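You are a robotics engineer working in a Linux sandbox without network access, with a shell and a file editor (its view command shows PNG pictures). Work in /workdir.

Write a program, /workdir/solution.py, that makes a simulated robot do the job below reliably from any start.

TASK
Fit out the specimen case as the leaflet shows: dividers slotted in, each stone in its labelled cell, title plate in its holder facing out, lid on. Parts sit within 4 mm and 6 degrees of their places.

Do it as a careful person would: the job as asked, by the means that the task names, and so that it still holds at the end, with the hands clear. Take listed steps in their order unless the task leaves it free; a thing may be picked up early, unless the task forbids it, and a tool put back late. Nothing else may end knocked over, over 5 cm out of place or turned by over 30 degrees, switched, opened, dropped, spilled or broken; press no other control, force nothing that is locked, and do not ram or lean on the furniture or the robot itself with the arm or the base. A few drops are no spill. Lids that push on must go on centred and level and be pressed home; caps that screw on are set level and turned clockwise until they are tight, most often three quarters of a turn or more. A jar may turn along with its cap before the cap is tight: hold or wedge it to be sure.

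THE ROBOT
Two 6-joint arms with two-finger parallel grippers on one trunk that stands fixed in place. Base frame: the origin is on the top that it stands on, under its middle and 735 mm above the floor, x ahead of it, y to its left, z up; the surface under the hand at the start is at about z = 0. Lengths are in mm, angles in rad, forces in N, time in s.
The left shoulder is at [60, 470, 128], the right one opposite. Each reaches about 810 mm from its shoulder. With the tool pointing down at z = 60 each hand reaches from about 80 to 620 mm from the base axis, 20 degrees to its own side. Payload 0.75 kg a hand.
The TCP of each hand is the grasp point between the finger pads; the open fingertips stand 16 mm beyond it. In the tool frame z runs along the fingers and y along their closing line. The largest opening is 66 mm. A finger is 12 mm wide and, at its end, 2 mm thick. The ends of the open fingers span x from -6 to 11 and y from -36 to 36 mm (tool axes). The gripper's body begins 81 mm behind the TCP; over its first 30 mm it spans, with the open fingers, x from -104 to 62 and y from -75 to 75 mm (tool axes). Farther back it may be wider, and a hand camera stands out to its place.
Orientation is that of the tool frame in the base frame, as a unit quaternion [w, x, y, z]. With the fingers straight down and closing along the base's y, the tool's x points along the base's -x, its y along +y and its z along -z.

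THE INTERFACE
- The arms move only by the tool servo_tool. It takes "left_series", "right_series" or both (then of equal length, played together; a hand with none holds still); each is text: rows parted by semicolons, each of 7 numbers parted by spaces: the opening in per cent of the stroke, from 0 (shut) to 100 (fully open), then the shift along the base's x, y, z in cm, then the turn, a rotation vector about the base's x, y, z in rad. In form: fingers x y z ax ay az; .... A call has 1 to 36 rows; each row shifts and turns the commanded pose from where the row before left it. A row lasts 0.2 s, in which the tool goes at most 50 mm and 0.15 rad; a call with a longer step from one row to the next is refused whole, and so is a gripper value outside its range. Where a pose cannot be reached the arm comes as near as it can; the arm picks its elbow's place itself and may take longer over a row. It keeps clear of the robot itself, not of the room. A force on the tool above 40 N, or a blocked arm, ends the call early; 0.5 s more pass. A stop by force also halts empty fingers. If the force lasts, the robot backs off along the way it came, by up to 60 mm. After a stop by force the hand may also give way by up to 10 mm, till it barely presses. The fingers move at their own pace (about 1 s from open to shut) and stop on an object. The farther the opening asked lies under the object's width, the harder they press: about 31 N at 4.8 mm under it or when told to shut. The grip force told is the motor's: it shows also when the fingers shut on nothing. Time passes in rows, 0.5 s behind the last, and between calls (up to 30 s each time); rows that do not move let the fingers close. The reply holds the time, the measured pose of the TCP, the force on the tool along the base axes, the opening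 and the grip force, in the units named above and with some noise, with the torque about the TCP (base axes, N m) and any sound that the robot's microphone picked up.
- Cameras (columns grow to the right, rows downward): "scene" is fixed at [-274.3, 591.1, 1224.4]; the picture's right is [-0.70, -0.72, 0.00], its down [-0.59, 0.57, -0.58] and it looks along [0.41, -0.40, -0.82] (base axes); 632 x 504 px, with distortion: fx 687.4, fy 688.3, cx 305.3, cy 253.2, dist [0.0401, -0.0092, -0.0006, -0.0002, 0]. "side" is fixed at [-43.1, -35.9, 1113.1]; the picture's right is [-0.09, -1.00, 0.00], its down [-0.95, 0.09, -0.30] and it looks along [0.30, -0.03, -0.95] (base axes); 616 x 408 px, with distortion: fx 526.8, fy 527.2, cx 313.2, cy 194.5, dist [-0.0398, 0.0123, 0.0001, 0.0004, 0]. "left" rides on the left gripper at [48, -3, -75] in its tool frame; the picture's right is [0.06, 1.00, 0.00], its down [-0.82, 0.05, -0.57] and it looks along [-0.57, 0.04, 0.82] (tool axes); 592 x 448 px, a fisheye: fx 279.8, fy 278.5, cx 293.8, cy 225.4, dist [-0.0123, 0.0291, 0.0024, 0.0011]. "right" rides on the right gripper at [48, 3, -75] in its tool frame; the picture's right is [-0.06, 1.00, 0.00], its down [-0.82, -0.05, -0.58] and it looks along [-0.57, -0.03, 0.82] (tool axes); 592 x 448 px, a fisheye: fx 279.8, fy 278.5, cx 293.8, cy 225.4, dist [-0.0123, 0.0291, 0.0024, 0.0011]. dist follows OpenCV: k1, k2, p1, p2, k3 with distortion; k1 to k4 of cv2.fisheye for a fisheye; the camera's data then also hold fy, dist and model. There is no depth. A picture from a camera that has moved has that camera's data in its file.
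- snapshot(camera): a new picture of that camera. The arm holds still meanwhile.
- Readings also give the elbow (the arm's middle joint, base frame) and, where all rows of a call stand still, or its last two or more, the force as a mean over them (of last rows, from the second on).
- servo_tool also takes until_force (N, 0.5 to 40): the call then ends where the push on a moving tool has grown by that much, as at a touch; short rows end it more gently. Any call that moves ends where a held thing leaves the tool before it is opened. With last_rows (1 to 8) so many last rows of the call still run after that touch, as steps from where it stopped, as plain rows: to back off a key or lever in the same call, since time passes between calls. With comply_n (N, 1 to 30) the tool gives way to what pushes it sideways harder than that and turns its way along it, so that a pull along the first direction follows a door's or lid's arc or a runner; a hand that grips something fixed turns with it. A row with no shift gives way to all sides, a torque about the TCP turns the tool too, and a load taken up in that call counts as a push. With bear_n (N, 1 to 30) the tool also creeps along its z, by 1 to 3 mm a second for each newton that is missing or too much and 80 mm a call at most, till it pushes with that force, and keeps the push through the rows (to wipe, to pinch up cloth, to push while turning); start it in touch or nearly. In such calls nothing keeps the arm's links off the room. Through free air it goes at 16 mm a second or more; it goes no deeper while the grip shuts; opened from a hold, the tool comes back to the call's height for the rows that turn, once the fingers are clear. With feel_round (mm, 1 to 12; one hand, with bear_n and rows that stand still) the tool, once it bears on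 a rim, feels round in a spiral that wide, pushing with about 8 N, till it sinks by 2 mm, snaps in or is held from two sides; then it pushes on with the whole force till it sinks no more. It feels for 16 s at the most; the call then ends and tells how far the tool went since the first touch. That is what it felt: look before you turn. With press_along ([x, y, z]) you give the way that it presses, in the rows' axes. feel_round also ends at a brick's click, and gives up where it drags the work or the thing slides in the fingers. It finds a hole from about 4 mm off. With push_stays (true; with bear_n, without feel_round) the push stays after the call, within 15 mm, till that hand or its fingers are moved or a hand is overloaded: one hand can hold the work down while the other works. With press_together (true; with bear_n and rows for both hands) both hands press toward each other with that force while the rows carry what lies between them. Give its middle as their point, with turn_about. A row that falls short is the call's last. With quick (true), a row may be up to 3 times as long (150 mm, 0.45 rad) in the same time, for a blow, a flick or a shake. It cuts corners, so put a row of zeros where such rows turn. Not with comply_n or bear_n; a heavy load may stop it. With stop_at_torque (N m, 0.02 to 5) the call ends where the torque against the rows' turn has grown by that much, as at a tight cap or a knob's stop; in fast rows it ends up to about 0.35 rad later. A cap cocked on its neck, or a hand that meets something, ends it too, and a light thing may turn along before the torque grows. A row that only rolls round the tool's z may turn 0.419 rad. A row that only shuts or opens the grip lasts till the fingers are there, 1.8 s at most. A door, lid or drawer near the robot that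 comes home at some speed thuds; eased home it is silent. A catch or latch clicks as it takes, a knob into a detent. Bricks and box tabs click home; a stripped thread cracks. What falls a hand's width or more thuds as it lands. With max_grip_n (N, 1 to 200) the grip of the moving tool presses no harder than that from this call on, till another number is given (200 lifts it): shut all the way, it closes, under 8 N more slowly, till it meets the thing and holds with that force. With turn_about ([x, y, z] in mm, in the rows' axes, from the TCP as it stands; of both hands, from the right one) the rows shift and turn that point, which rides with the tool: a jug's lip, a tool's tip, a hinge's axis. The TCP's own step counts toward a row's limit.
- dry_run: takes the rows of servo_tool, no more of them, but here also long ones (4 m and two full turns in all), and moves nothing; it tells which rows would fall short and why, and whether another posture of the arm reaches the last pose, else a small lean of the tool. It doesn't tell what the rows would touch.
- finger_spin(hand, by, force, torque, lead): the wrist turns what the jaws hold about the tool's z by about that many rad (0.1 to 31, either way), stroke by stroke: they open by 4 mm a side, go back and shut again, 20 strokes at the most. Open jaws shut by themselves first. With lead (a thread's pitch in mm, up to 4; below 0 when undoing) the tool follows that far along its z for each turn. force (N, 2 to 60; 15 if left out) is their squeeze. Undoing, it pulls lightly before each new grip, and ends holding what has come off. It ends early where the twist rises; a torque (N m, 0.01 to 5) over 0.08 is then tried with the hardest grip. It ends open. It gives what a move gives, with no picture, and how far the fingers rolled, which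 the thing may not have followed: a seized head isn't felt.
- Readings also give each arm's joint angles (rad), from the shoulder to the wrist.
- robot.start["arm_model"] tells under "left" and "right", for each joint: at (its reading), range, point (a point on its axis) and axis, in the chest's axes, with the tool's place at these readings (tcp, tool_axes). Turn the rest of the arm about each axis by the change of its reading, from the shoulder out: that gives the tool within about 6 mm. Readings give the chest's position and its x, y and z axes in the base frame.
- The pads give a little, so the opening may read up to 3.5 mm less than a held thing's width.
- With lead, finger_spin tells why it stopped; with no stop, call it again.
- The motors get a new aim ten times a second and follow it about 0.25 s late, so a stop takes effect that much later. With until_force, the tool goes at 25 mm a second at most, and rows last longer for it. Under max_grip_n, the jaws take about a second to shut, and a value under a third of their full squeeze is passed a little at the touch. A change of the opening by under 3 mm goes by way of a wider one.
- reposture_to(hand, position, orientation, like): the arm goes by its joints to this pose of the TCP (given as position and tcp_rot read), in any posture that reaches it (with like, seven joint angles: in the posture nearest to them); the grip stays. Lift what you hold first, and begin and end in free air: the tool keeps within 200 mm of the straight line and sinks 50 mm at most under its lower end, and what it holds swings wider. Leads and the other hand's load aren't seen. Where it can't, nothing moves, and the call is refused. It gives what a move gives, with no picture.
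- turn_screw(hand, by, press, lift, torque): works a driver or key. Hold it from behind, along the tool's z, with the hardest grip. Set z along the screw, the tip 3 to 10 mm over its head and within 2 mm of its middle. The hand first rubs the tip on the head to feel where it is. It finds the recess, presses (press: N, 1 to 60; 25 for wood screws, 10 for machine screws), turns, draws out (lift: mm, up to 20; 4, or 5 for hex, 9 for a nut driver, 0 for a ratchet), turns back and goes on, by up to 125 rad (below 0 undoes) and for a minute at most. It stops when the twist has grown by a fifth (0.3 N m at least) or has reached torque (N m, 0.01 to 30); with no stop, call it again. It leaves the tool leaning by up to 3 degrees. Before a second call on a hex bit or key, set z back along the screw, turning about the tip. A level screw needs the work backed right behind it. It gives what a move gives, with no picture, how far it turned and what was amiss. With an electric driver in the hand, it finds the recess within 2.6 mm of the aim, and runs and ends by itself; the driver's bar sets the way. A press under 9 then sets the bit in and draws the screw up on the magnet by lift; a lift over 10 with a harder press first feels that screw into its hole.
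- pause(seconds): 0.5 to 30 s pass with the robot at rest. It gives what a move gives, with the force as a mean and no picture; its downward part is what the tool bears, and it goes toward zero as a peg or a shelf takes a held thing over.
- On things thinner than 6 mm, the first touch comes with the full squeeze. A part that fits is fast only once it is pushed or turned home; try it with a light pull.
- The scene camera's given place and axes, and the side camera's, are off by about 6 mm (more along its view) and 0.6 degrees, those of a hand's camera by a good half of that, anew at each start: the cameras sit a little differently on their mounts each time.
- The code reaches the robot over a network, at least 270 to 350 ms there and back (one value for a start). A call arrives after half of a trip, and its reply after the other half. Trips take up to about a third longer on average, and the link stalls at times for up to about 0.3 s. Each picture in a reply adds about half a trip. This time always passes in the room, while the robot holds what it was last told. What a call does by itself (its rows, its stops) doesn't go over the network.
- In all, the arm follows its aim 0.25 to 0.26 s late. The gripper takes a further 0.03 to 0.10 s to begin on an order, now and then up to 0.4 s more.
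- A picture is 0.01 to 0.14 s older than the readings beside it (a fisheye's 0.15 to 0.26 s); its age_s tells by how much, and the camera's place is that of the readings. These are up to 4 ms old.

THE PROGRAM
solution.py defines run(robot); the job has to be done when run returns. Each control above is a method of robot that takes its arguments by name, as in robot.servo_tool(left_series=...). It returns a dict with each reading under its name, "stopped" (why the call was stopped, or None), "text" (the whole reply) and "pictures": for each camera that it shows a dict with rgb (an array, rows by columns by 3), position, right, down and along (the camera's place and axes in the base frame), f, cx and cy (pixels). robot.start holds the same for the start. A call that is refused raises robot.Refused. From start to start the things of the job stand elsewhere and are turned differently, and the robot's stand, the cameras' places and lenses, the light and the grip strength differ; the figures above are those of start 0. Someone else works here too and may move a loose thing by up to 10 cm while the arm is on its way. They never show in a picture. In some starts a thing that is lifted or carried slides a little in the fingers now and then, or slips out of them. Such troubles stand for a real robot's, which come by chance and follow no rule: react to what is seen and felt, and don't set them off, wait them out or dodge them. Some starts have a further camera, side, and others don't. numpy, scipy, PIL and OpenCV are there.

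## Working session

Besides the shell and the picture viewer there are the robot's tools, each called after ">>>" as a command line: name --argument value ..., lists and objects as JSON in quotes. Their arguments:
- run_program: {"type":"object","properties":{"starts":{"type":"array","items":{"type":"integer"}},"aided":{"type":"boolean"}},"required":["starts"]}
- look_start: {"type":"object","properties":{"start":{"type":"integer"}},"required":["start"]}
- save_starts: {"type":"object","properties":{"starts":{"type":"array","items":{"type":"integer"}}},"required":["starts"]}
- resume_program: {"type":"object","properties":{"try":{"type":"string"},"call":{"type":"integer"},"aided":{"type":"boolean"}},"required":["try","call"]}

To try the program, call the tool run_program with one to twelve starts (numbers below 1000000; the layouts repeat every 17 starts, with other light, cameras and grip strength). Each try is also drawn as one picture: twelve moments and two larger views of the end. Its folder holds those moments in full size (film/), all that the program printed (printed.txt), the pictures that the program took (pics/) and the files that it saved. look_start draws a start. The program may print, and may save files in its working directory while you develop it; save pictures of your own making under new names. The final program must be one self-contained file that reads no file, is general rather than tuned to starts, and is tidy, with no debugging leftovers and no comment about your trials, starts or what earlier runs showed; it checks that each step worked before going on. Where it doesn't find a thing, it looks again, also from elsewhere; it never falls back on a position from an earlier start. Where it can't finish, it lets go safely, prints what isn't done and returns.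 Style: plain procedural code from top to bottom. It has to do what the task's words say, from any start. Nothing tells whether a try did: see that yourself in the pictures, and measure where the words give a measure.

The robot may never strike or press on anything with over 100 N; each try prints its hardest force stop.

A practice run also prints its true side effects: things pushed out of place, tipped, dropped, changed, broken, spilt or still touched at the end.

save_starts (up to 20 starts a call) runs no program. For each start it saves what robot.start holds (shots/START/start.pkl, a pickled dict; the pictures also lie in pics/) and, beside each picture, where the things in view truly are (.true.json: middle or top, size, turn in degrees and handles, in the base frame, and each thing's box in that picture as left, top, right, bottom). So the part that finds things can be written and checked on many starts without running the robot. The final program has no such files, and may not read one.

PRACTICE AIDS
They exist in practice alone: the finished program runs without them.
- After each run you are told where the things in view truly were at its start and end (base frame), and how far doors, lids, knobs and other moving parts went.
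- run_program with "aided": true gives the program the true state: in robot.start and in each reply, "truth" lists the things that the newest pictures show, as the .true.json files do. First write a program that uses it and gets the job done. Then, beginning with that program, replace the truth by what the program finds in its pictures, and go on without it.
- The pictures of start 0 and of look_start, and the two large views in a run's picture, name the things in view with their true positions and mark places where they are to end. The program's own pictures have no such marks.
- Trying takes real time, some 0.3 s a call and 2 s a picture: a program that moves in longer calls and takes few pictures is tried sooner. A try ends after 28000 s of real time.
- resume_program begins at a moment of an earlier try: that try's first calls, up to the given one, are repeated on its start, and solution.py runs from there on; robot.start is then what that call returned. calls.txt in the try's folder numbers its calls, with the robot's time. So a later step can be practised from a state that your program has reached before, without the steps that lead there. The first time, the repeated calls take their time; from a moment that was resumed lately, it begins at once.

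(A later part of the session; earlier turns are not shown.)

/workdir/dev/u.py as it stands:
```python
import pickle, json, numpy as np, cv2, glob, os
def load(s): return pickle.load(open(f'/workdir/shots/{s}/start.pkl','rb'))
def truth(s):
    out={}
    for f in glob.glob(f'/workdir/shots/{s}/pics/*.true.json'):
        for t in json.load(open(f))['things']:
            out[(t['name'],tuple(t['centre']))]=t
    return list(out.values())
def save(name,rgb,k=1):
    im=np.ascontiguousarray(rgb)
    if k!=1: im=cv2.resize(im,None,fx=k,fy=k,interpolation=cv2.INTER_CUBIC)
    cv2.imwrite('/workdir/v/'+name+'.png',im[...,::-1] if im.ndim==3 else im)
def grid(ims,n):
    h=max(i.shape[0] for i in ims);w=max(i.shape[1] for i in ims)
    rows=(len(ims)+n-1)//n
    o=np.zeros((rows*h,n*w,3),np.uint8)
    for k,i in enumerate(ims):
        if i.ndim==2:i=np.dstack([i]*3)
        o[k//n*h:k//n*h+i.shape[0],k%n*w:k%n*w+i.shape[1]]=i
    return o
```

```bash
cd /workdir/dev; ls -R ../runs; python3 -c "
from u import *
for s in range(17):
    print(s, ' '.join('%s(%d,%d,%d;%d)'%(t['name'][:4],*t['centre'],t['tilt']) for t in sorted(truth(s),key=lambda t:t['name']) if 'div' not in t['name']))
print({t['name']:t['size'] for s in range(17) for t in truth(s)})
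for s in range(17):
    for c,p in load(s)['pictures'].items():
        print(s,c,p['position'],p['rgb'].shape,p['f'],p['cx'],p['cy'],p['model'],p['dist'])
"
```

```text
../runs:
002_start3

../runs/002_start3:
pics

../runs/002_start3/pics:
000_left.json
000_left.png
000_right.json
000_right.png
000_scene.json
000_scene.png
000_side.json
000_side.png
0 amet(227,-268,23;0) foss(242,-517,8;0) jasp(296,-396,21;0) mala(393,-181,20;0) obsi(130,-205,11;0) pyri(429,-516,13;0) quar(171,-3,10;0) rose(115,-344,13;0) soda(378,-260,22;0) spec(397,0,35;0) sulp(235,1,22;0)
1 amet(573,-294,14;0) foss(147,-172,8;0) jasp(364,-307,21;0) mala(179,126,10;173) obsi(280,-200,20;0) pyri(306,-255,22;0) quar(263,-443,10;0) rose(90,-306,13;0) soda(378,-210,22;0) spec(397,50,35;0) sulp(275,-121,22;0)
2 amet(408,-428,14;0) foss(247,178,17;0) jasp(478,-384,21;0) mala(624,-264,11;0) obsi(144,-53,11;0) pyri(348,-481,13;0) quar(337,-278,19;0) rose(164,-369,13;0) soda(378,-210,22;0) spec(397,50,35;0) sulp(233,-441,13;0)
3 amet(179,-185,14;0) foss(214,-380,15;24) jasp(389,-412,21;0) mala(150,-114,11;0) obsi(366,-539,11;0) pyri(207,-448,17;21) quar(164,49,10;0) rose(392,-266,22;0) soda(159,-334,13;0) spec(402,-115,35;0) sulp(579,-376,13;0)
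4 amet(633,-200,14;0) foss(289,-134,17;0) jasp(388,-300,21;0) mala(681,-307,11;0) obsi(637,-251,11;0) pyri(128,-193,13;0) quar(130,-118,10;0) rose(390,-469,13;0) soda(378,-210,22;0) spec(397,50,35;0) sulp(244,75,22;0)
5 amet(575,-239,14;0) foss(170,204,8;0) jasp(340,-461,12;0) mala(78,-311,11;0) obsi(417,-445,11;0) pyri(170,-68,13;0) quar(254,-332,19;0) rose(146,-188,13;0) soda(40,-216,13;0) spec(397,50,35;0) sulp(354,-146,22;0)
6 amet(256,-66,23;0) foss(195,-206,17;0) jasp(404,-92,21;0) mala(105,65,11;0) obsi(175,43,20;0) pyri(324,-144,22;0) quar(265,-437,10;0) rose(127,-325,13;0) soda(328,-210,22;0) spec(353,90,35;0) sulp(66,159,13;0)
7 amet(385,-352,23;0) foss(350,-143,17;0) jasp(364,-275,21;0) mala(591,-234,11;0) obsi(341,-463,11;0) pyri(195,-357,12;90) quar(201,-54,10;0) rose(411,-468,13;0) soda(169,12,13;0) spec(397,50,35;0) sulp(266,-335,22;0)
8 amet(137,-112,14;0) foss(161,-187,8;0) jasp(231,-547,12;0) mala(100,-282,11;0) obsi(399,-378,20;0) pyri(446,-228,22;0) quar(207,-271,10;60) rose(676,-310,13;0) soda(378,-310,22;0) spec(397,-50,35;0) sulp(248,-11,22;0)
9 amet(206,-29,18;28) foss(171,-365,8;0) jasp(394,-451,12;0) mala(211,-287,17;25) obsi(94,-147,11;0) pyri(341,-118,22;0) quar(285,-205,19;0) rose(640,-267,13;0) soda(161,23,13;0) spec(397,50,35;0) sulp(172,132,13;0)
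10 amet(119,-278,14;0) foss(151,-38,8;0) jasp(258,-450,12;0) mala(189,63,11;0) obsi(249,-231,20;0) pyri(184,-339,13;0) quar(144,-100,10;0) rose(353,-468,13;0) soda(378,-210,22;0) spec(397,50,35;0) sulp(367,-141,22;0)
11 amet(64,-229,14;0) foss(383,-150,17;0) jasp(618,-276,12;0) mala(244,74,20;0) obsi(147,-359,11;0) pyri(143,-13,13;0) quar(626,-202,10;0) rose(306,-437,13;0) soda(378,-210,22;0) spec(397,50,35;0) sulp(112,-99,13;0)
12 amet(181,-443,14;0) foss(171,-201,8;0) jasp(204,-361,16;19) mala(582,-319,11;0) obsi(359,-408,11;0) pyri(140,-372,13;0) quar(167,100,10;0) rose(95,-175,13;0) soda(378,-210,22;0) spec(397,50,35;0) sulp(263,-353,22;0)
13 amet(382,-363,23;0) foss(281,-340,17;0) jasp(173,-359,12;0) mala(261,-172,20;0) obsi(566,-262,11;0) pyri(324,-123,22;0) quar(181,183,10;0) rose(421,-468,13;0) soda(181,-250,13;0) spec(397,50,35;0) sulp(324,-203,22;0)
14 amet(373,-442,14;0) foss(386,-207,17;0) jasp(317,-200,21;0) mala(141,-31,11;0) obsi(150,-131,11;0) pyri(400,-281,22;0) quar(160,-204,10;0) rose(288,-449,13;0) soda(158,-310,13;0) spec(397,50,35;0) sulp(282,-137,22;0)
15 amet(414,-545,14;0) foss(123,18,8;0) jasp(396,-457,21;0) mala(236,-38,20;0) obsi(299,-308,20;0) pyri(231,-241,22;0) quar(110,-288,10;0) rose(515,-477,22;0) soda(378,-310,22;0) spec(397,-50,35;0) sulp(570,-320,13;0)
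16 amet(243,-308,23;0) foss(253,54,17;0) jasp(314,-397,18;33) mala(160,-260,11;0) obsi(119,-134,11;0) pyri(146,-355,13;0) quar(109,-33,10;0) rose(589,-273,13;0) soda(378,-210,22;0) spec(397,50,35;0) sulp(208,-425,13;0)
{'specimen case': [266.0, 211.0, 52.0], 'short divider': [191.0, 4.0, 26.0], 'long divider': [253.0, 4.0, 26.0], 'amethyst cluster': [36.0, 30.0, 27.0], 'pyrite cube': [26.0, 24.0, 25.0], 'malachite pebble': [38.0, 29.0, 21.0], 'quartz crystal': [43.0, 23.0, 20.0], 'jasper pebble': [34.0, 28.0, 23.0], 'fossil ammonite': [38.0, 37.0, 16.0], 'sodalite stone': [35.0, 30.0, 25.0], 'sulphur lump': [33.0, 30.0, 26.0], 'obsidian stone': [38.0, 27.0, 22.0], 'rose quartz': [32.0, 30.0, 25.0]}
0 scene [-274.3  591.1 1224.4] (504, 632, 3) 687.4 305.3 253.2 radial [ 0.0401 -0.0092 -0.0006 -0.0002  0.    ]
0 right [ 293.3 -239.5  302.8] (448, 592, 3) 279.8 293.8 225.4 fisheye [-0.0123  0.0291  0.0024  0.0011]
0 left [297.5  67.  300.9] (448, 592, 3) 279.8 293.8 225.4 fisheye [-0.0123  0.0291  0.0024  0.0011]
0 side [ -43.1  -35.9 1113.1] (408, 616, 3) 526.8 313.2 194.5 radial [-0.0398  0.0123  0.0001  0.0004  0.    ]
1 scene [108.1 577.1 919.2] (504, 632, 3) 542.6 305.3 253.2 radial [ 0.0401 -0.0092 -0.0006 -0.0002  0.    ]
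1 right [292.7 -89.7 323.8] (448, 592, 3) 279.8 293.8 225.4 fisheye [-0.0123  0.0291  0.0024  0.0011]
1 left [263.2 168.6 303.2] (448, 592, 3) 279.8 293.8 225.4 fisheye [-0.0123  0.0291  0.0024  0.0011]
1 side [ -86.8  -61.  1056.9] (408, 616, 3) 480.8 313.2 194.5 radial [-0.0398  0.0123  0.0001  0.0004  0.    ]
2 scene [ -542.1 -1111.4  1175.1] (504, 632, 3) 687.4 305.3 253.2 radial [ 0.0401 -0.0092 -0.0006 -0.0002  0.    ]
2 right [ 261.2 -167.8  324.6] (448, 592, 3) 279.8 293.8 225.4 fisheye [-0.0123  0.0291  0.0024  0.0011]
2 left [285.9 120.2 345.1] (448, 592, 3) 279.8 293.8 225.4 fisheye [-0.0123  0.0291  0.0024  0.0011]
2 side [ -15.7 -135.2 1081.2] (408, 616, 3) 478.3 313.2 194.5 radial [-0.0398  0.0123  0.0001  0.0004  0.    ]
3 scene [-354.4  628.3 1061.4] (504, 632, 3) 687.4 305.3 253.2 radial [ 0.0401 -0.0092 -0.0006 -0.0002  0.    ]
3 right [ 319.4 -352.7  336.8] (448, 592, 3) 279.8 293.8 225.4 fisheye [-0.0123  0.0291  0.0024  0.0011]
3 left [238.8  15.  302.3] (448, 592, 3) 279.8 293.8 225.4 fisheye [-0.0123  0.0291  0.0024  0.0011]
3 side [ 225.2 -197.8 1495.3] (408, 616, 3) 491.8 313.2 194.5 radial [-0.0398  0.0123  0.0001  0.0004  0.    ]
4 scene [  20.8 -530.3  929.2] (504, 632, 3) 477.4 305.3 253.2 radial [ 0.0401 -0.0092 -0.0006 -0.0002  0.    ]
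4 right [ 232.9 -211.7  361.7] (448, 592, 3) 279.8 293.8 225.4 fisheye [-0.0123  0.0291  0.0024  0.0011]
4 left [235.6  64.  350.5] (448, 592, 3) 279.8 293.8 225.4 fisheye [-0.0123  0.0291  0.0024  0.0011]
4 side [ 539.1  -69.6 1488.6] (408, 616, 3) 545.2 313.2 194.5 radial [-0.0398  0.0123  0.0001  0.0004  0.    ]
5 scene [-743.7 1255.7 1098.4] (504, 632, 3) 687.4 305.3 253.2 radial [ 0.0401 -0.0092 -0.0006 -0.0002  0.    ]
5 right [ 316.9 -199.   302.3] (448, 592, 3) 279.8 293.8 225.4 fisheye [-0.0123  0.0291  0.0024  0.0011]
5 left [281.7 121.2 302.1] (448, 592, 3) 279.8 293.8 225.4 fisheye [-0.0123  0.0291  0.0024  0.0011]
5 side [ -81.2 -112.3 1537.4] (408, 616, 3) 507.0 313.2 194.5 radial [-0.0398  0.0123  0.0001  0.0004  0.    ]
6 scene [-421.5 -919.7 1477.5] (504, 632, 3) 687.4 305.3 253.2 radial [ 0.0401 -0.0092 -0.0006 -0.0002  0.    ]
6 right [234.8 -50.8 339.6] (448, 592, 3) 279.8 293.8 225.4 fisheye [-0.0123  0.0291  0.0024  0.0011]
6 left [293.  237.4 329.4] (448, 592, 3) 279.8 293.8 225.4 fisheye [-0.0123  0.0291  0.0024  0.0011]
6 side [  80.3 -144.  1122.9] (408, 616, 3) 472.7 313.2 194.5 radial [-0.0398  0.0123  0.0001  0.0004  0.    ]
7 scene [ 565.9 -803.5  682. ] (504, 632, 3) 506.0 305.3 253.2 radial [ 0.0401 -0.0092 -0.0006 -0.0002  0.    ]
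7 right [ 276.5 -134.3  332.1] (448, 592, 3) 279.8 293.8 225.4 fisheye [-0.0123  0.0291  0.0024  0.0011]
7 left [257.6 177.1 338.9] (448, 592, 3) 279.8 293.8 225.4 fisheye [-0.0123  0.0291  0.0024  0.0011]
7 side [-118.5 -151.6 1460.3] (408, 616, 3) 545.2 313.2 194.5 radial [-0.0398  0.0123  0.0001  0.0004  0.    ]
8 scene [-173.8  447.1  831. ] (504, 632, 3) 525.9 305.3 253.2 radial [ 0.0401 -0.0092 -0.0006 -0.0002  0.    ]
8 right [ 296.9 -338.4  344.6] (448, 592, 3) 279.8 293.8 225.4 fisheye [-0.0123  0.0291  0.0024  0.0011]
8 left [238.1  17.1 300.7] (448, 592, 3) 279.8 293.8 225.4 fisheye [-0.0123  0.0291  0.0024  0.0011]
8 side [ -77.9 -160.  1074. ] (408, 616, 3) 379.9 313.2 194.5 radial [-0.0398  0.0123  0.0001  0.0004  0.    ]
9 scene [-291.7  552.2 1230.3] (504, 632, 3) 687.4 305.3 253.2 radial [ 0.0401 -0.0092 -0.0006 -0.0002  0.    ]
9 right [ 284.8 -113.8  301.8] (448, 592, 3) 279.8 293.8 225.4 fisheye [-0.0123  0.0291  0.0024  0.0011]
9 left [285.6 112.7 335.3] (448, 592, 3) 279.8 293.8 225.4 fisheye [-0.0123  0.0291  0.0024  0.0011]
9 side [  82.3  -60.6 1128.3] (408, 616, 3) 394.0 313.2 194.5 radial [-0.0398  0.0123  0.0001  0.0004  0.    ]
10 scene [-439.   867.3 1448.5] (504, 632, 3) 687.4 305.3 253.2 radial [ 0.0401 -0.0092 -0.0006 -0.0002  0.    ]
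10 right [290.8 -95.6 300.7] (448, 592, 3) 279.8 293.8 225.4 fisheye [-0.0123  0.0291  0.0024  0.0011]
10 left [261.3 169.5 348.4] (448, 592, 3) 279.8 293.8 225.4 fisheye [-0.0123  0.0291  0.0024  0.0011]
10 side [ -72.9   98.1 1434.8] (408, 616, 3) 545.2 313.2 194.5 radial [-0.0398  0.0123  0.0001  0.0004  0.    ]
11 scene [-198.2 -816.9 1573.9] (504, 632, 3) 687.4 305.3 253.2 radial [ 0.0401 -0.0092 -0.0006 -0.0002  0.    ]
11 right [ 285.2 -110.4  301.2] (448, 592, 3) 279.8 293.8 225.4 fisheye [-0.0123  0.0291  0.0024  0.0011]
11 left [286.9 115.  302.4] (448, 592, 3) 279.8 293.8 225.4 fisheye [-0.0123  0.0291  0.0024  0.0011]
11 side [  99.9  -13.1 1105.9] (408, 616, 3) 485.7 313.2 194.5 radial [-0.0398  0.0123  0.0001  0.0004  0.    ]
12 scene [-331.   910.7 1499.9] (504, 632, 3) 687.4 305.3 253.2 radial [ 0.0401 -0.0092 -0.0006 -0.0002  0.    ]
12 right [ 264.  -164.6  302.3] (448, 592, 3) 279.8 293.8 225.4 fisheye [-0.0123  0.0291  0.0024  0.0011]
12 left [224.2  91.4 353.1] (448, 592, 3) 279.8 293.8 225.4 fisheye [-0.0123  0.0291  0.0024  0.0011]
12 side [ 249.8  102.9 1151.7] (408, 616, 3) 326.7 313.2 194.5 radial [-0.0398  0.0123  0.0001  0.0004  0.    ]
13 scene [-225.  1000.5 1597.4] (504, 632, 3) 687.4 305.3 253.2 radial [ 0.0401 -0.0092 -0.0006 -0.0002  0.    ]
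13 right [ 292.  -242.1  330.9] (448, 592, 3) 279.8 293.8 225.4 fisheye [-0.0123  0.0291  0.0024  0.0011]
13 left [297.7  64.9 300.9] (448, 592, 3) 279.8 293.8 225.4 fisheye [-0.0123  0.0291  0.0024  0.0011]
13 side [1.2000e+00 9.0000e-01 1.1796e+03] (408, 616, 3) 433.6 313.2 194.5 radial [-0.0398  0.0123  0.0001  0.0004  0.    ]
14 scene [-17.7 598.4 971.6] (504, 632, 3) 511.7 305.3 253.2 radial [ 0.0401 -0.0092 -0.0006 -0.0002  0.    ]
14 right [ 270.7 -151.2  302.3] (448, 592, 3) 279.8 293.8 225.4 fisheye [-0.0123  0.0291  0.0024  0.0011]
14 left [278.6 130.6 337.3] (448, 592, 3) 279.8 293.8 225.4 fisheye [-0.0123  0.0291  0.0024  0.0011]
14 side [  97.2 -118.4 1162.2] (408, 616, 3) 369.7 313.2 194.5 radial [-0.0398  0.0123  0.0001  0.0004  0.    ]
15 scene [-31.7 376.3 964.7] (504, 632, 3) 543.5 305.3 253.2 radial [ 0.0401 -0.0092 -0.0006 -0.0002  0.    ]
15 right [ 315.2 -201.6  302.2] (448, 592, 3) 279.8 293.8 225.4 fisheye [-0.0123  0.0291  0.0024  0.0011]
15 left [293.   95.4 323.3] (448, 592, 3) 279.8 293.8 225.4 fisheye [-0.0123  0.0291  0.0024  0.0011]
15 side [ -68.7 -232.1 1074.2] (408, 616, 3) 504.4 313.2 194.5 radial [-0.0398  0.0123  0.0001  0.0004  0.    ]
16 scene [-388.5 -830.4 1508.5] (504, 632, 3) 687.4 305.3 253.2 radial [ 0.0401 -0.0092 -0.0006 -0.0002  0.    ]
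16 right [ 250.1 -186.7  366.3] (448, 592, 3) 279.8 293.8 225.4 fisheye [-0.0123  0.0291  0.0024  0.0011]
16 left [284.  117.1 348.1] (448, 592, 3) 279.8 293.8 225.4 fisheye [-0.0123  0.0291  0.0024  0.0011]
16 side [-124.7   78.3 1070.1] (408, 616, 3) 495.5 313.2 194.5 radial [-0.0398  0.0123  0.0001  0.0004  0.    ]
```

View /workdir/runs/002_start3/pics/000_side.png

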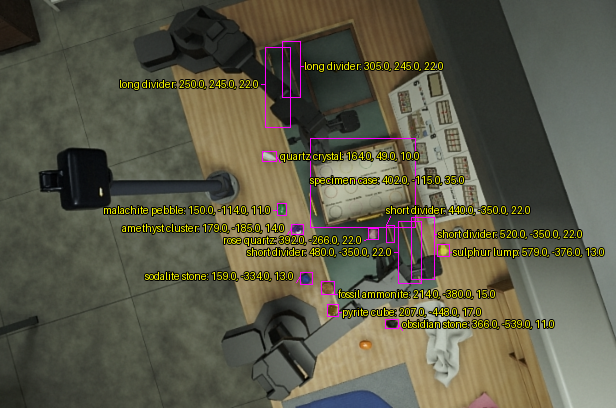

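```bash
cd /workdir; cat > solution.py <<'E'
import numpy as np, pickle, time, os
def run(robot):
    print(os.getcwd(), os.listdir('.'), os.cpu_count())
    print([m for m in dir(robot) if not m.startswith('_')])
    log=[robot.start]
    def do(name,**k):
        t=time.time()
        try:
            r=getattr(robot,name)(**k)
        except robot.Refused as e:
            print('refused',e); return
        log.append(r)
        print(name,k,'real %.2f'%(time.time()-t), list(r.get('pictures',{})), r.get('clock'), r.get('stopped'))
        print('   ',r.get('right_position'),r.get('right_tcp_rot'),r.get('right_wrist_force'),r.get('right_gripper_width'))
        return r
    r=do('servo_tool',right_series='100 0 0 0 0 0 0')
    print(r['text']); print(list(r))
    do('servo_tool',right_series='100 0 0 0 0 0 0')
    do('servo_tool',right_series='100 0 0 0 0 0 0')
    for i in range(8): do('servo_tool',right_series='100 0.1 0 0 0 0 0')
    for i in range(8): do('servo_tool',right_series='100 -0.1 0 0 0 0 0')
    for i in range(6): do('servo_tool',right_series='100 0 0.1 0 0 0 0')
    for i in range(6): do('servo_tool',right_series='100 0 -0.1 0 0 0 0')
    for i in range(6): do('servo_tool',right_series='100 0 0 -0.1 0 0 0')
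    for i in range(6): do('servo_tool',right_series='100 0 0 0.1 0 0 0')
    do('servo_tool',right_series='100 0 0 -4 0 0 0;100 0 0 -4 0 0 0')
    do('pause',seconds=1)
    r=do('snapshot',camera='right'); print(r['text']); print(list(r))
    r=do('dry_run',right_series='100 0 0 0 0 0 3'); print(r)
    r=do('dry_run',right_series='100 40 0 0 0 0 0'); print(r)
    do('servo_tool',right_series='0 0 0 0 0 0 0')
    r=do('snapshot',camera='right')
    pickle.dump(log,open('log.pkl','wb'))
E
```

```text
(no output)
```

>>> run_program --starts '[0]' --aided true

```text
start 0: the program ran to its end; ended at 50 s after 50 calls; force stops 0; side effects: none; picture: runs/003_start0/film.png
truly, at the start (base frame, mm): specimen case middle [397.0, 0.0, 35.0], turned -90.0 degrees; short divider middle [520.0, -300.0, 22.0], turned -90.0 degrees; short divider middle [480.0, -300.0, 22.0], turned -90.0 degrees; short divider middle [440.0, -300.0, 22.0], turned -90.0 degrees; long divider middle [250.0, 295.0, 22.0], turned -90.0 degrees; long divider middle [305.0, 295.0, 22.0], turned -90.0 degrees; amethyst cluster middle [227.0, -268.0, 23.0], turned -27.0 degrees; pyrite cube middle [429.0, -516.0, 13.0], turned -108.0 degrees; malachite pebble middle [393.0, -181.0, 20.0], turned 89.0 degrees; quartz crystal middle [171.0, -3.0, 10.0], turned -170.0 degrees; jasper pebble middle [296.0, -396.0, 21.0], turned -148.0 degrees; fossil ammonite middle [242.0, -517.0, 8.0], turned -178.0 degrees; sodalite stone middle [378.0, -260.0, 22.0], turned -168.0 degrees; sulphur lump middle [235.0, 1.0, 22.0], turned -3.0 degrees; obsidian stone middle [130.0, -205.0, 11.0], turned -28.0 degrees; rose quartz middle [115.0, -344.0, 13.0], turned 49.0 degrees
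truly, at the end (base frame, mm): specimen case middle [397.0, 0.0, 35.0], turned -90.0 degrees; short divider middle [520.0, -300.0, 22.0], turned -90.0 degrees; short divider middle [480.0, -300.0, 22.0], turned -90.0 degrees; short divider middle [440.0, -300.0, 22.0], turned -90.0 degrees; long divider middle [250.0, 295.0, 22.0], turned -90.0 degrees; long divider middle [305.0, 295.0, 22.0], turned -90.0 degrees; amethyst cluster middle [227.0, -268.0, 23.0], turned -27.0 degrees; pyrite cube middle [429.0, -516.0, 13.0], turned -108.0 degrees; malachite pebble middle [393.0, -181.0, 20.0], turned 89.0 degrees; quartz crystal middle [171.0, -3.0, 10.0], turned -170.0 degrees; jasper pebble middle [296.0, -396.0, 21.0], turned -148.0 degrees; fossil ammonite middle [242.0, -517.0, 8.0], turned -178.0 degrees; sodalite stone middle [378.0, -260.0, 22.0], turned -168.0 degrees; sulphur lump middle [235.0, 1.0, 22.0], turned -3.0 degrees; obsidian stone middle [130.0, -205.0, 11.0], turned -28.0 degrees; rose quartz middle [115.0, -344.0, 13.0], turned 49.0 degrees
here)', 'truth': [{'name': 'specimen case', 'centre': [397.0, 0.0, 35.0], 'size': [266.0, 211.0, 52.0], 'yaw': -90.0, 'tilt': 0, 'foot_top_z': [9.0, 61.0]}, {'name': 'short divider', 'centre': [520.0, -300.0, 22.0], 'size': [191.0, 4.0, 26.0], 'yaw': -90.0, 'tilt': 0, 'foot_top_z': [9.0, 35.0]}, {'name': 'short divider', 'centre': [480.0, -300.0, 22.0], 'size': [191.0, 4.0, 26.0], 'yaw': -90.0, 'tilt': 0, 'foot_top_z': [9.0, 35.0]}, {'name': 'short divider', 'centre': [440.0, -300.0, 22.0], 'size': [191.0, 4.0, 26.0], 'yaw': -90.0, 'tilt': 0, 'foot_top_z': [9.0, 35.0]}, {'name': 'long divider', 'centre': [250.0, 295.0, 22.0], 'size': [253.0, 4.0, 26.0], 'yaw': -90.0, 'tilt': 0, 'foot_top_z': [9.0, 35.0]},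 {'name': 'long divider', 'centre': [305.0, 295.0, 22.0], 'size': [253.0, 4.0, 26.0], 'yaw': -90.0, 'tilt': 0, 'foot_top_z': [9.0, 35.0]}, {'name': 'amethyst cluster', 'centre': [227.0, -268.0, 23.0], 'size': [36.0, 30.0, 27.0], 'yaw': -27.0, 'tilt': 0, 'foot_top_z': [9.0, 36.0]}, {'name': 'pyrite cube', 'centre': [429.0, -516.0, 13.0], 'size': [26.0, 24.0, 25.0], 'yaw': -108.0, 'tilt': 0, 'foot_top_z': [0.0, 25.0]}, {'name': 'malachite pebble', 'centre': [393.0, -181.0, 20.0], 'size': [38.0, 29.0, 21.0], 'yaw': 89.0, 'tilt': 0, 'foot_top_z': [9.0, 30.0]}, {'name': 'quartz crystal', 'centre': [171.0, -3.0, 10.0], 'size': [43.0, 23.0, 20.0], 'yaw': -170.0, 'tilt': 0, 'foot_top_z': [0.0, 20.0]}, {'name': 'jasper pebble', 'centre': [296.0, -396.0, 21.0], 'size': [34.0, 28.0, 23.0], 'yaw': -148.0, 'tilt': 0, 'foot_top_z': [9.0, 32.0]}, {'name': 'fossil ammonite', 'centre': [242.0, -517.0, 8.0], 'size': [38.0, 37.0, 16.0], 'yaw': -178.0, 'tilt': 0, 'foot_top_z': [0.0, 17.0]}, {'name': 'sodalite stone', 'centre': [378.0, -260.0, 22.0], 'size': [35.0, 30.0, 25.0], 'yaw': -168.0, 'tilt': 0, 'foot_top_z': [9.0, 34.0]}, {'name': 'sulphur lump', 'centre': [235.0, 1.0, 22.0], 'size': [33.0, 30.0, 26.0], 'yaw': -3.0, 'tilt': 0, 'foot_top_z': [9.0, 35.0]}, {'name': 'obsidian stone', 'centre': [130.0, -205.0, 11.0], 'size': [38.0, 27.0, 22.0], 'yaw': -28.0, 'tilt': 0, 'foot_top_z': [0.0, 22.0]}, {'name': 'rose quartz', 'centre': [115.0, -344.0, 13.0], 'size': [32.0, 30.0, 25.0], 'yaw': 49.0, 'tilt': 0, 'foot_top_z': [0.0, 25.0]}], 'pictures': {}}
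servo_tool {'right_series': '0 0 0 0 0 0 0'} real 1.30 [] 49.3 None
    [339.4, -242.2, 149.3] [-0.005, -0.003, 1.0, -0.003] [1.7, 1.8, 0.4] 0.0
snapshot {'camera': 'right'} real 1.87 ['right'] None None
    None None None None
```

```bash
cd /workdir; ls -R runs/003_start0; cut -c1-420 runs/003_start0/printed.txt | grep -v "^{'name" | head -190; head -5 runs/003_start0/calls.txt
```

```text
runs/003_start0:
calls.txt
film
film.png
log.pkl
pics
printed.txt
solution.py

runs/003_start0/film:
00_0s.png
01_6s.png
02_11s.png
03_16s.png
04_21s.png
05_26s.png
06_26s.png
07_31s.png
08_36s.png
09_41s.png
10_46s.png
11_50s.png

runs/003_start0/pics:
000_left.json
000_left.png
000_right.json
000_right.png
000_scene.json
000_scene.png
000_side.json
000_side.png
055_right.json
055_right.png
059_right.json
059_right.png
/workdir/runs/003_start0 ['.link', 'solution.py', 'printed.txt', 'pics'] 2
['Refused', 'start']
servo_tool {'right_series': '100 0 0 0 0 0 0'} real 0.94 [] 0.9 None
    [339.2, -243.3, 228.1] [-0.01, -0.003, 1.0, -0.007] [-3.4, -1.2, -2.1] 65.9
clock: 0.9
left_position: [345.2, 70.1, 225.5]
left_tcp_rot: [-0.008, 0.004, 1.0, 0.01]
left_wrist_force: [0.6, -0.8, 0.2]
left_mean force: [0.13, -0.49, 0.61]
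left_wrist_torque: [0.14, -0.01, 0.03]
left_gripper_width: 65.9
left_grip_force: 0.1
left_joint angles: [0.949, 0.536, 0.0, 0.801, 0.002, 1.829, 0.942]
left_elbow: [179.2, 303.9, 355.9]
right_position: [339.2, -243.3, 228.1]
right_tcp_rot: [-0.01, -0.003, 1.0, -0.007]
right_wrist_force: [-3.4, -1.2, -2.1]
right_mean force: [-2.54, -1.72, -2.18]
right_wrist_torque: [0.05, -0.1, -0.08]
right_gripper_width: 65.9
right_grip_force: 0.1
right_joint angles: [0.681, 0.016, 0.0, 1.553, 0.002, 1.597, 0.675]
right_elbow: [110.0, -430.0, 427.1]
right joints allow a turn about the tool's z of: [2.269, -3.665]
chest position: [0.2, 0.1, 128.0]
chest axes: [[1.0, 0.0, 0.0], [0.0, 1.0, 0.0], [0.0, 0.0, 1.0]]
['stopped', 'text', 'clock', 'left_position', 'left_tcp_rot', 'left_wrist_force', 'left_mean force', 'left_wrist_torque', 'left_gripper_width', 'left_grip_force', 'left_joint angles', 'left_elbow', 'right_position', 'right_tcp_rot', 'right_wrist_force', 'right_mean force', 'right_wrist_torque', 'right_gripper_width', 'right_grip_force', 'right_joint angles', 'right_elbow', "right joints allow a turn about the tool's 
servo_tool {'right_series': '100 0 0 0 0 0 0'} real 1.04 [] 1.9 None
    [339.3, -243.3, 228.1] [-0.01, -0.003, 1.0, -0.007] [-3.2, -1.2, -1.9] 65.9
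servo_tool {'right_series': '100 0 0 0 0 0 0'} real 1.00 [] 3.0 None
    [339.3, -243.3, 228.2] [-0.01, -0.003, 1.0, -0.007] [-2.4, -2.5, -1.7] 65.9
servo_tool {'right_series': '100 0.1 0 0 0 0 0'} real 0.87 [] 4.0 None
    [339.2, -243.4, 228.2] [-0.01, -0.003, 1.0, -0.007] [-5.0, -2.8, -3.2] 65.9
servo_tool {'right_series': '100 0.1 0 0 0 0 0'} real 1.07 [] 5.0 None
    [339.3, -243.3, 228.1] [-0.01, -0.003, 1.0, -0.007] [-5.9, -3.9, -2.8] 65.9
servo_tool {'right_series': '100 0.1 0 0 0 0 0'} real 1.09 [] 6.0 None
    [339.5, -243.2, 227.9] [-0.011, -0.003, 1.0, -0.007] [-7.0, -4.3, -2.6] 65.9
servo_tool {'right_series': '100 0.1 0 0 0 0 0'} real 2.07 [] 7.0 None
    [340.2, -242.6, 227.6] [-0.011, -0.003, 1.0, -0.007] [-8.2, -5.0, -5.7] 65.9
servo_tool {'right_series': '100 0.1 0 0 0 0 0'} real 0.94 [] 8.0 None
    [341.1, -243.7, 227.4] [-0.011, -0.003, 1.0, -0.007] [-6.9, -5.5, -4.7] 65.9
servo_tool {'right_series': '100 0.1 0 0 0 0 0'} real 0.94 [] 9.0 None
    [342.1, -243.1, 227.2] [-0.011, -0.003, 1.0, -0.007] [-7.9, -4.7, -5.6] 65.9
servo_tool {'right_series': '100 0.1 0 0 0 0 0'} real 1.04 [] 10.1 None
    [343.0, -244.0, 227.3] [-0.011, -0.003, 1.0, -0.007] [-7.6, -4.6, -4.1] 65.9
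servo_tool {'right_series': '100 0.1 0 0 0 0 0'} real 0.81 [] 11.1 None
    [344.6, -243.7, 227.5] [-0.011, -0.003, 1.0, -0.007] [-8.7, -5.7, -6.2] 65.9
servo_tool {'right_series': '100 -0.1 0 0 0 0 0'} real 1.79 [] 12.1 None
    [344.7, -243.7, 227.6] [-0.011, -0.002, 1.0, -0.007] [-4.1, -0.5, -2.4] 65.9
servo_tool {'right_series': '100 -0.1 0 0 0 0 0'} real 0.87 [] 13.1 None
    [344.8, -243.7, 227.6] [-0.011, -0.002, 1.0, -0.007] [0.2, 0.0, 1.4] 65.9
servo_tool {'right_series': '100 -0.1 0 0 0 0 0'} real 0.87 [] 14.1 None
    [344.8, -243.7, 227.6] [-0.011, -0.002, 1.0, -0.007] [0.4, -0.7, 1.0] 65.9
servo_tool {'right_series': '100 -0.1 0 0 0 0 0'} real 1.09 [] 15.1 None
    [344.8, -243.7, 227.6] [-0.011, -0.002, 1.0, -0.007] [0.3, 0.1, 0.0] 65.9
servo_tool {'right_series': '100 -0.1 0 0 0 0 0'} real 1.01 [] 16.1 None
    [344.8, -243.7, 227.6] [-0.011, -0.002, 1.0, -0.007] [4.4, 2.0, 2.7] 65.9
servo_tool {'right_series': '100 -0.1 0 0 0 0 0'} real 1.79 [] 17.1 None
    [344.4, -243.6, 227.1] [-0.011, -0.003, 1.0, -0.007] [8.2, 3.2, 5.1] 65.9
servo_tool {'right_series': '100 -0.1 0 0 0 0 0'} real 1.06 [] 18.1 None
    [344.1, -243.4, 227.1] [-0.011, -0.003, 1.0, -0.007] [7.2, 5.1, 4.9] 65.9
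servo_tool {'right_series': '100 -0.1 0 0 0 0 0'} real 0.89 [] 19.2 None
    [343.3, -243.7, 226.4] [-0.012, -0.004, 1.0, -0.008] [9.5, 5.7, 3.1] 65.9
servo_tool {'right_series': '100 0 0.1 0 0 0 0'} real 0.90 [] 20.2 None
    [342.5, -242.3, 226.0] [-0.012, -0.004, 1.0, -0.008] [7.8, 6.6, 2.6] 65.9
servo_tool {'right_series': '100 0 0.1 0 0 0 0'} real 0.92 [] 21.2 None
    [341.7, -241.8, 226.0] [-0.012, -0.004, 1.0, -0.008] [4.7, 1.6, 1.0] 65.9
servo_tool {'right_series': '100 0 0.1 0 0 0 0'} real 1.75 [] 22.2 None
    [340.9, -241.0, 226.1] [-0.012, -0.004, 1.0, -0.008] [0.8, -0.7, -2.2] 65.9
servo_tool {'right_series': '100 0 0.1 0 0 0 0'} real 1.08 [] 23.2 None
    [340.9, -240.9, 226.2] [-0.012, -0.004, 1.0, -0.008] [2.7, 1.0, 0.7] 65.9
servo_tool {'right_series': '100 0 0.1 0 0 0 0'} real 1.13 [] 24.2 None
    [340.1, -240.0, 226.4] [-0.012, -0.004, 1.0, -0.008] [-1.7, -3.7, -3.7] 65.9
servo_tool {'right_series': '100 0 0.1 0 0 0 0'} real 1.02 [] 25.2 None
    [340.1, -239.8, 226.5] [-0.012, -0.004, 1.0, -0.008] [-1.5, -1.7, -0.3] 65.9
servo_tool {'right_series': '100 0 -0.1 0 0 0 0'} real 0.86 [] 26.3 None
    [340.1, -239.7, 226.5] [-0.011, -0.004, 1.0, -0.008] [-0.3, -2.5, -1.5] 65.9
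servo_tool {'right_series': '100 0 -0.1 0 0 0 0'} real 1.60 [] 27.3 None
    [340.1, -239.7, 226.6] [-0.011, -0.004, 1.0, -0.008] [1.3, 0.7, -0.1] 65.9
servo_tool {'right_series': '100 0 -0.1 0 0 0 0'} real 0.76 [] 28.3 None
    [340.1, -239.6, 226.6] [-0.011, -0.004, 1.0, -0.008] [0.3, 0.4, 0.0] 65.9
servo_tool {'right_series': '100 0 -0.1 0 0 0 0'} real 0.83 [] 29.3 None
    [340.1, -239.6, 226.7] [-0.011, -0.004, 1.0, -0.008] [3.6, 2.7, 1.7] 65.9
servo_tool {'right_series': '100 0 -0.1 0 0 0 0'} real 1.09 [] 30.3 None
    [340.1, -239.7, 226.6] [-0.011, -0.004, 1.0, -0.008] [5.7, 5.9, 3.1] 65.9
servo_tool {'right_series': '100 0 -0.1 0 0 0 0'} real 1.07 [] 31.3 None
    [340.1, -240.3, 226.0] [-0.012, -0.003, 1.0, -0.008] [7.7, 8.9, 4.2] 65.9
servo_tool {'right_series': '100 0 0 -0.1 0 0 0'} real 1.82 [] 32.3 None
    [340.0, -240.4, 226.0] [-0.012, -0.003, 1.0, -0.008] [8.2, 8.0, 3.9] 65.9
servo_tool {'right_series': '100 0 0 -0.1 0 0 0'} real 1.05 [] 33.3 None
    [340.8, -240.4, 225.1] [-0.011, -0.003, 1.0, -0.008] [7.7, 6.4, 3.6] 65.9
servo_tool {'right_series': '100 0 0 -0.1 0 0 0'} real 1.10 [] 34.4 None
    [340.1, -240.9, 223.6] [-0.012, -0.003, 1.0, -0.009] [7.0, 6.6, 2.8] 65.9
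servo_tool {'right_series': '100 0 0 -0.1 0 0 0'} real 1.00 [] 35.4 None
    [340.5, -241.0, 222.4] [-0.011, -0.003, 1.0, -0.008] [7.1, 7.2, 4.4] 65.9
servo_tool {'right_series': '100 0 0 -0.1 0 0 0'} real 0.72 [] 36.4 None
    [340.6, -240.9, 221.6] [-0.011, -0.003, 1.0, -0.008] [7.1, 6.9, 3.9] 65.9
servo_tool {'right_series': '100 0 0 -0.1 0 0 0'} real 1.81 [] 37.4 None
    [340.5, -241.0, 221.5] [-0.011, -0.003, 1.0, -0.008] [6.7, 6.9, 3.1] 65.9
servo_tool {'right_series': '100 0 0 0.1 0 0 0'} real 0.77 [] 38.5 None
    [340.5, -241.1, 221.5] [-0.011, -0.003, 1.0, -0.008] [5.5, 3.8, 0.0] 65.9
servo_tool {'right_series': '100 0 0 0.1 0 0 0'} real 1.11 [] 39.5 None
    [340.4, -241.2, 221.5] [-0.011, -0.003, 1.0, -0.008] [3.9, 4.0, 1.4] 65.9
servo_tool {'right_series': '100 0 0 0.1 0 0 0'} real 0.87 [] 40.5 None
    [339.8, -241.7, 221.5] [-0.013, -0.003, 1.0, -0.009] [2.9, 3.0, -0.3] 65.9
servo_tool {'right_series': '100 0 0 0.1 0 0 0'} real 0.84 [] 41.5 None
    [339.5, -242.4, 221.7] [-0.014, -0.003, 1.0, -0.01] [0.4, 1.1, -2.3] 65.9
servo_tool {'right_series': '100 0 0 0.1 0 0 0'} real 1.80 [] 42.5 None
    [338.7, -242.9, 221.7] [-0.016, -0.003, 1.0, -0.01] [-2.2, -1.1, -4.3] 65.9
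servo_tool {'right_series': '100 0 0 0.1 0 0 0'} real 0.88 [] 43.5 None
    [338.3, -243.3, 222.0] [-0.017, -0.002, 1.0, -0.011] [-0.6, 0.0, -4.6] 65.9
servo_tool {'right_series': '100 0 0 -4 0 0 0;100 0 0 -4 0 0 0'} real 1.40 [] 44.7 None
    [339.4, -242.0, 152.4] [-0.006, -0.003, 1.0, -0.003] [1.5, 0.5, 4.6] 65.9
pause {'seconds': 1} real 1.41 [] 46.5 None
    [339.4, -242.2, 151.1] [-0.006, -0.003, 1.0, -0.003] [0.8, 1.0, 3.8] 65.9
snapshot {'camera': 'right'} real 2.88 ['right'] None None
    None None None None
taken
['stopped', 'text', 'taken', 'truth', 'pictures']
dry_run {'right_series': '100 0 0 0 0 0 3'} real 0.60 [] None None
    None None None None
{'stopped': None, 'text': 'every row is in reach', 'every row is in reach': '', 'truth': [{'name': 'specimen case', 'centre': [397.0, 0.0, 35.0], 'size': [266.0, 211.0, 52.0], 'yaw': -90.0, 'tilt': 0, 'foot_top_z': [9.0, 61.0]}, {'name': 'short divider', 'centre': [520.0, -300.0, 22.0], 'size': [191.0, 4.0, 26.0], 'yaw': -90.0, 'tilt': 0, 'foot_top_z': [9.0, 35.0]}, {'name': 'short divider', 'centre': [480.0, -300.0,
dry_run {'right_series': '100 40 0 0 0 0 0'} real 0.46 [] None None
    None None None None
{'stopped': None, 'text': 'right hand would fall short: row 1 (row 1: the arm is stretched; short by 165.0 mm and 0.0 rad; no clear posture reaches the last pose from here)', 'right hand would fall short': 'row 1 (row 1: the arm is stretched; short by 165.0 mm and 0.0 rad; no clear posture reaches the last pose from here)', 'truth': [{'name': 'specimen case', 'centre': [397.0, 0.0, 35.0], 'size': [266.0, 211.0, 52.0]
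servo_tool {'right_series': '0 0 0 0 0 0 0'} real 1.30 [] 49.3 None
    [339.4, -242.2, 149.3] [-0.005, -0.003, 1.0, -0.003] [1.7, 1.8, 0.4] 0.0
snapshot {'camera': 'right'} real 1.87 ['right'] None None
    None None None None
1 0.9 s servo_tool
2 1.9 s servo_tool
3 3.0 s servo_tool
4 4.0 s servo_tool
5 5.0 s servo_tool
```

```bash
cd /workdir; cat > dev/mini.py <<'E'
import numpy as np, pickle, time
from scipy.spatial.transform import Rotation as Rot
R0=np.diag([-1.,1,-1])
def rz(a): return Rot.from_rotvec([0,0,np.radians(a)]).as_matrix()
def ry(a): return Rot.from_rotvec([0,np.radians(a),0]).as_matrix()
def rx(a): return Rot.from_rotvec([np.radians(a),0,0]).as_matrix()
def ori(yaw,tilt=0): return rz(yaw)@ry(tilt)@R0
def quat(q): return Rot.from_quat([q[1],q[2],q[3],q[0]]).as_matrix()
S={}
def init(robot):
    S['robot']=robot; S['log']=[]; S['last']=robot.start
    for h in ('left','right'):
        S[h]=dict(p=np.array(robot.start[h+'_position']),R=quat(robot.start[h+'_tcp_rot']),g=100)
    S['log'].append(dict(kind='start',r=robot.start))
def rows_to(h,p,R,g=None,v=40,w=0.14):
    s=S[h]; p=np.array(p,float); g=s['g'] if g is None else g
    d=p-s['p']; rv=Rot.from_matrix(R@s['R'].T).as_rotvec()
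    n=int(max(1,np.ceil(np.linalg.norm(d)/v),np.ceil(np.linalg.norm(rv)/w)))
    s['p']=p;s['R']=R;s['g']=g
    return [[g,*(d/n/10),*(rv/n)]]*n
def send(h,rows,**k):
    for i in range(0,len(rows),36):
        r=S['robot'].servo_tool(**{h+'_series':';'.join(' '.join('%.5f'%x for x in row) for row in rows[i:i+36])},**k)
    S['last']=r
    S['log'].append(dict(kind='move',h=h,p=S[h]['p'].copy(),R=S[h]['R'].copy(),r={k:v for k,v in r.items() if k!='truth'}))
    if r['stopped']: print('STOP',r['stopped'])
    return r
def go(h,p,R,g=None,**k):
    r=send(h,rows_to(h,p,R,g)+[[S[h]['g'],0,0,0,0,0,0]]*2,**k)
    e=np.array(r[h+'_position'])-p
    print(h,np.round(p),'err',np.round(e,1),np.round(np.degrees(Rot.from_matrix(quat(r[h+'_tcp_rot'])@R.T).as_rotvec()),1))
    return r
def snap(c,tag=''):
    r=S['robot'].snapshot(camera=c)
    S['log'].append(dict(kind='pic',c=c,tag=tag,pic=r['pictures'][c],r={k:v for k,v in S['last'].items() if k not in('truth','pictures')},truth=r.get('truth')))
def done(): pickle.dump(S['log'],open('log.pkl','wb'))
E
cat dev/mini.py > solution.py; cat >> solution.py <<'E'
def run(robot):
    init(robot)
    go('left',[300,300,230],ori(0))
    for p,y,t in [([350,0,200],0,0),([330,0,200],0,25),([380,0,130],0,0),([330,0,120],0,0),([290,0,100],0,0),([220,0,70],0,-15),([397,0,150],90,0),([397,60,100],90,0),([397,110,85],90,0),([397,-100,100],90,0),([397,0,150],-70,0),([397,-100,90],-70,0),([330,-100,100],0,0),
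       ([240,-80,110],0,0),([215,-80,50],0,-10),([240,-80,110],0,0),([300,-200,150],0,0),([420,-300,150],0,0),([400,-300,70],0,0),([440,-300,110],90,0),([440,-300,60],90,0),([300,-300,200],0,0)]:
        go('right',p,ori(y,t)); snap('right')
    go('right',[300,-100,200],ori(90,-45)); go('left',[300,100,150],ori(0)); snap('right')
    go('left',[300,100,150],ori(-90)); snap('right')
    go('left',[300,100,150],ori(-90),0); snap('right'); snap('left')
    go('left',[300,100,150],ori(0),0); snap('right'); 
    go('right',[250,-250,200],ori(0))
    for p,y,t in [([350,0,200],0,0),([450,0,200],0,-30),([400,350,220],0,0),([400,400,100],0,0),([330,400,90],0,0),([420,400,100],-90,0),([250,295,150],0,0),([220,295,60],0,0),([250,295,100],-90,0),([250,295,55],-90,0)]:
        go('left',p,ori(y,t),100); snap('left')
    done()
E
```

```text
(no output)
```

>>> run_program --starts '[0]'

```text
start 0: the program ran to its end; ended at 112 s after 76 calls; force stops 0; side effects: none; picture: runs/004_start0/film.png
truly, at the start (base frame, mm): specimen case middle [397.0, 0.0, 35.0], turned -90.0 degrees; short divider middle [520.0, -300.0, 22.0], turned -90.0 degrees; short divider middle [480.0, -300.0, 22.0], turned -90.0 degrees; short divider middle [440.0, -300.0, 22.0], turned -90.0 degrees; long divider middle [250.0, 295.0, 22.0], turned -90.0 degrees; long divider middle [305.0, 295.0, 22.0], turned -90.0 degrees; amethyst cluster middle [227.0, -268.0, 23.0], turned -27.0 degrees; pyrite cube middle [429.0, -516.0, 13.0], turned -108.0 degrees; malachite pebble middle [393.0, -181.0, 20.0], turned 89.0 degrees; quartz crystal middle [171.0, -3.0, 10.0], turned -170.0 degrees; jasper pebble middle [296.0, -396.0, 21.0], turned -148.0 degrees; fossil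 ammonite middle [242.0, -517.0, 8.0], turned -178.0 degrees; sodalite stone middle [378.0, -260.0, 22.0], turned -168.0 degrees; sulphur lump middle [235.0, 1.0, 22.0], turned -3.0 degrees; obsidian stone middle [130.0, -205.0, 11.0], turned -28.0 degrees; rose quartz middle [115.0, -344.0, 13.0], turned 49.0 degrees
truly, at the end (base frame, mm): specimen case middle [397.0, 0.0, 35.0], turned -90.0 degrees; short divider middle [520.0, -300.0, 22.0], turned -90.0 degrees; short divider middle [480.0, -300.0, 22.0], turned -90.0 degrees; short divider middle [440.0, -300.0, 22.0], turned -90.0 degrees; long divider middle [250.0, 295.0, 22.0], turned -90.0 degrees; long divider middle [305.0, 295.0, 22.0], turned -90.0 degrees; amethyst cluster middle [227.0, -268.0, 23.0], turned -27.0 degrees; pyrite cube middle [429.0, -516.0, 13.0], turned -108.0 degrees; malachite pebble middle [393.0, -181.0, 20.0], turned 89.0 degrees; quartz crystal middle [171.0, -3.0, 10.0], turned -170.0 degrees; jasper pebble middle [296.0, -396.0, 21.0], turned -148.0 degrees; fossil ammonite middle [242.0, -517.0, 8.0], turned -178.0 degrees; sodalite stone middle [378.0, -260.0, 22.0], turned -168.0 degrees; sulphur lump middle [235.0, 1.0, 22.0], turned -3.0 degrees; obsidian stone middle [130.0, -205.0, 11.0], turned -28.0 degrees; rose quartz middle [115.0, -344.0, 13.0], turned 49.0 degrees
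left [300 300 230] err [-1.7 -0.7  5.6] [-0.2 -0.1  0.1]
right [350   0 200] err [ -1.3 -13.2  -2.7] [-0.5  0.2  0.2]
right [330   0 200] err [ 18.3 -12.8  -2.9] [ -0.5 -24.7   0.1]
right [380   0 130] err [ 20.5 -15.8 -14.3] [ -1.3 -23.7   0.3]
right [330   0 120] err [ 16.7 -14.4 -12.8] [ -1.3 -23.8   0.8]
right [290   0 100] err [ 15.6 -14.7 -12. ] [ -1.3 -24.    0.7]
right [220   0  70] err [ 16.8 -13.9  -3.6] [ -0.3 -24.8   0.7]
right [397   0 150] err [ 16.4 -15.7  -6.5] [23.7  1.8 -0.2]
right [397  60 100] err [ 13.4 -18.4  -8.5] [23.7  1.9  0.3]
right [397 110  85] err [ 14.8 -30.7  -3.7] [23.8  1.7  0.2]
right [ 397 -100  100] err [ 16.2 -28.6  -5.4] [23.8  2.3 -0.2]
right [397   0 150] err [ 17.4 -43.5  -8.8] [-22.  -12.7  23.3]
right [ 397 -100   90] err [ 16.2 -43.5 -13.5] [-22.3 -12.2  23.3]
right [ 330 -100  100] err [ 15.7 -42.   -8.4] [  4.6 -23.6  23. ]
right [240 -80 110] err [ 18.6 -42.5  -7.3] [  4.5 -24.   23.1]
right [215 -80  50] err [ 19.5 -42.6   0.3] [  1.3 -24.5  23.3]
right [240 -80 110] err [ 16.1 -48.1 -10.6] [  4.1 -23.6  23. ]
right [ 300 -200  150] err [ 15.7 -43.1  -3.3] [  5.2 -23.8  22.9]
right [ 420 -300  150] err [ 13.5 -45.1  -5.7] [  5.7 -23.3  22.7]
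right [ 400 -300   70] err [ 18.4 -47.1   0.6] [  5.7 -24.2  22.3]
right [ 440 -300  110] err [ 13.6 -43.3  -5.1] [24.8  6.9 21.7]
right [ 440 -300   60] err [ 18.5 -44.1  -1.5] [24.3  6.2 22.2]
right [ 300 -300  200] err [ 16.9 -44.8  -3.6] [  5.3 -23.8  22.9]
right [ 300 -100  200] err [ 16.9 -46.8  -6.8] [ 24.  -10.9  19.6]
left [300 100 150] err [-2.4  3.7  2.2] [0.1 0.  0. ]
left [300 100 150] err [-4.7  3.3  2.4] [0.5 1.9 0.3]
left [300 100 150] err [-4.6  2.9  2.7] [0.4 2.  0.3]
left [300 100 150] err [ 1.4  2.7 -1.5] [ 0.2  0.2 -0.1]
right [ 250 -250  200] err [ 15.9 -45.6  -4.2] [  4.9 -23.8  22.8]
left [350   0 200] err [-2.4  9.6 -4.6] [0.1 0.  0.1]
left [450   0 200] err [ -4.6   7.7 -19.7] [ 1.3  0.9 -0.8]
left [400 350 220] err [-4.9  7.5  1.1] [-0.8  0.5  0.2]
left [400 400 100] err [-6.   7.   6.4] [-1.1 -0.5  0. ]
left [330 400  90] err [-6.  10.7  1.4] [-0.9  0.2  0.1]
left [420 400 100] err [-10.6   7.7   0.8] [-0.7  2.5  0.3]
left [250 295 150] err [-4.7  8.7  3.1] [-0.6 -0.5  0. ]
left [220 295  60] err [-4.1  9.1  7.9] [-1.  -0.9  0.1]
left [250 295 100] err [-10.7  10.1   2.2] [-0.2  2.1  0.3]
left [250 295  55] err [-5.3  7.9  7.4] [-0.6  1.4  0.3]
```

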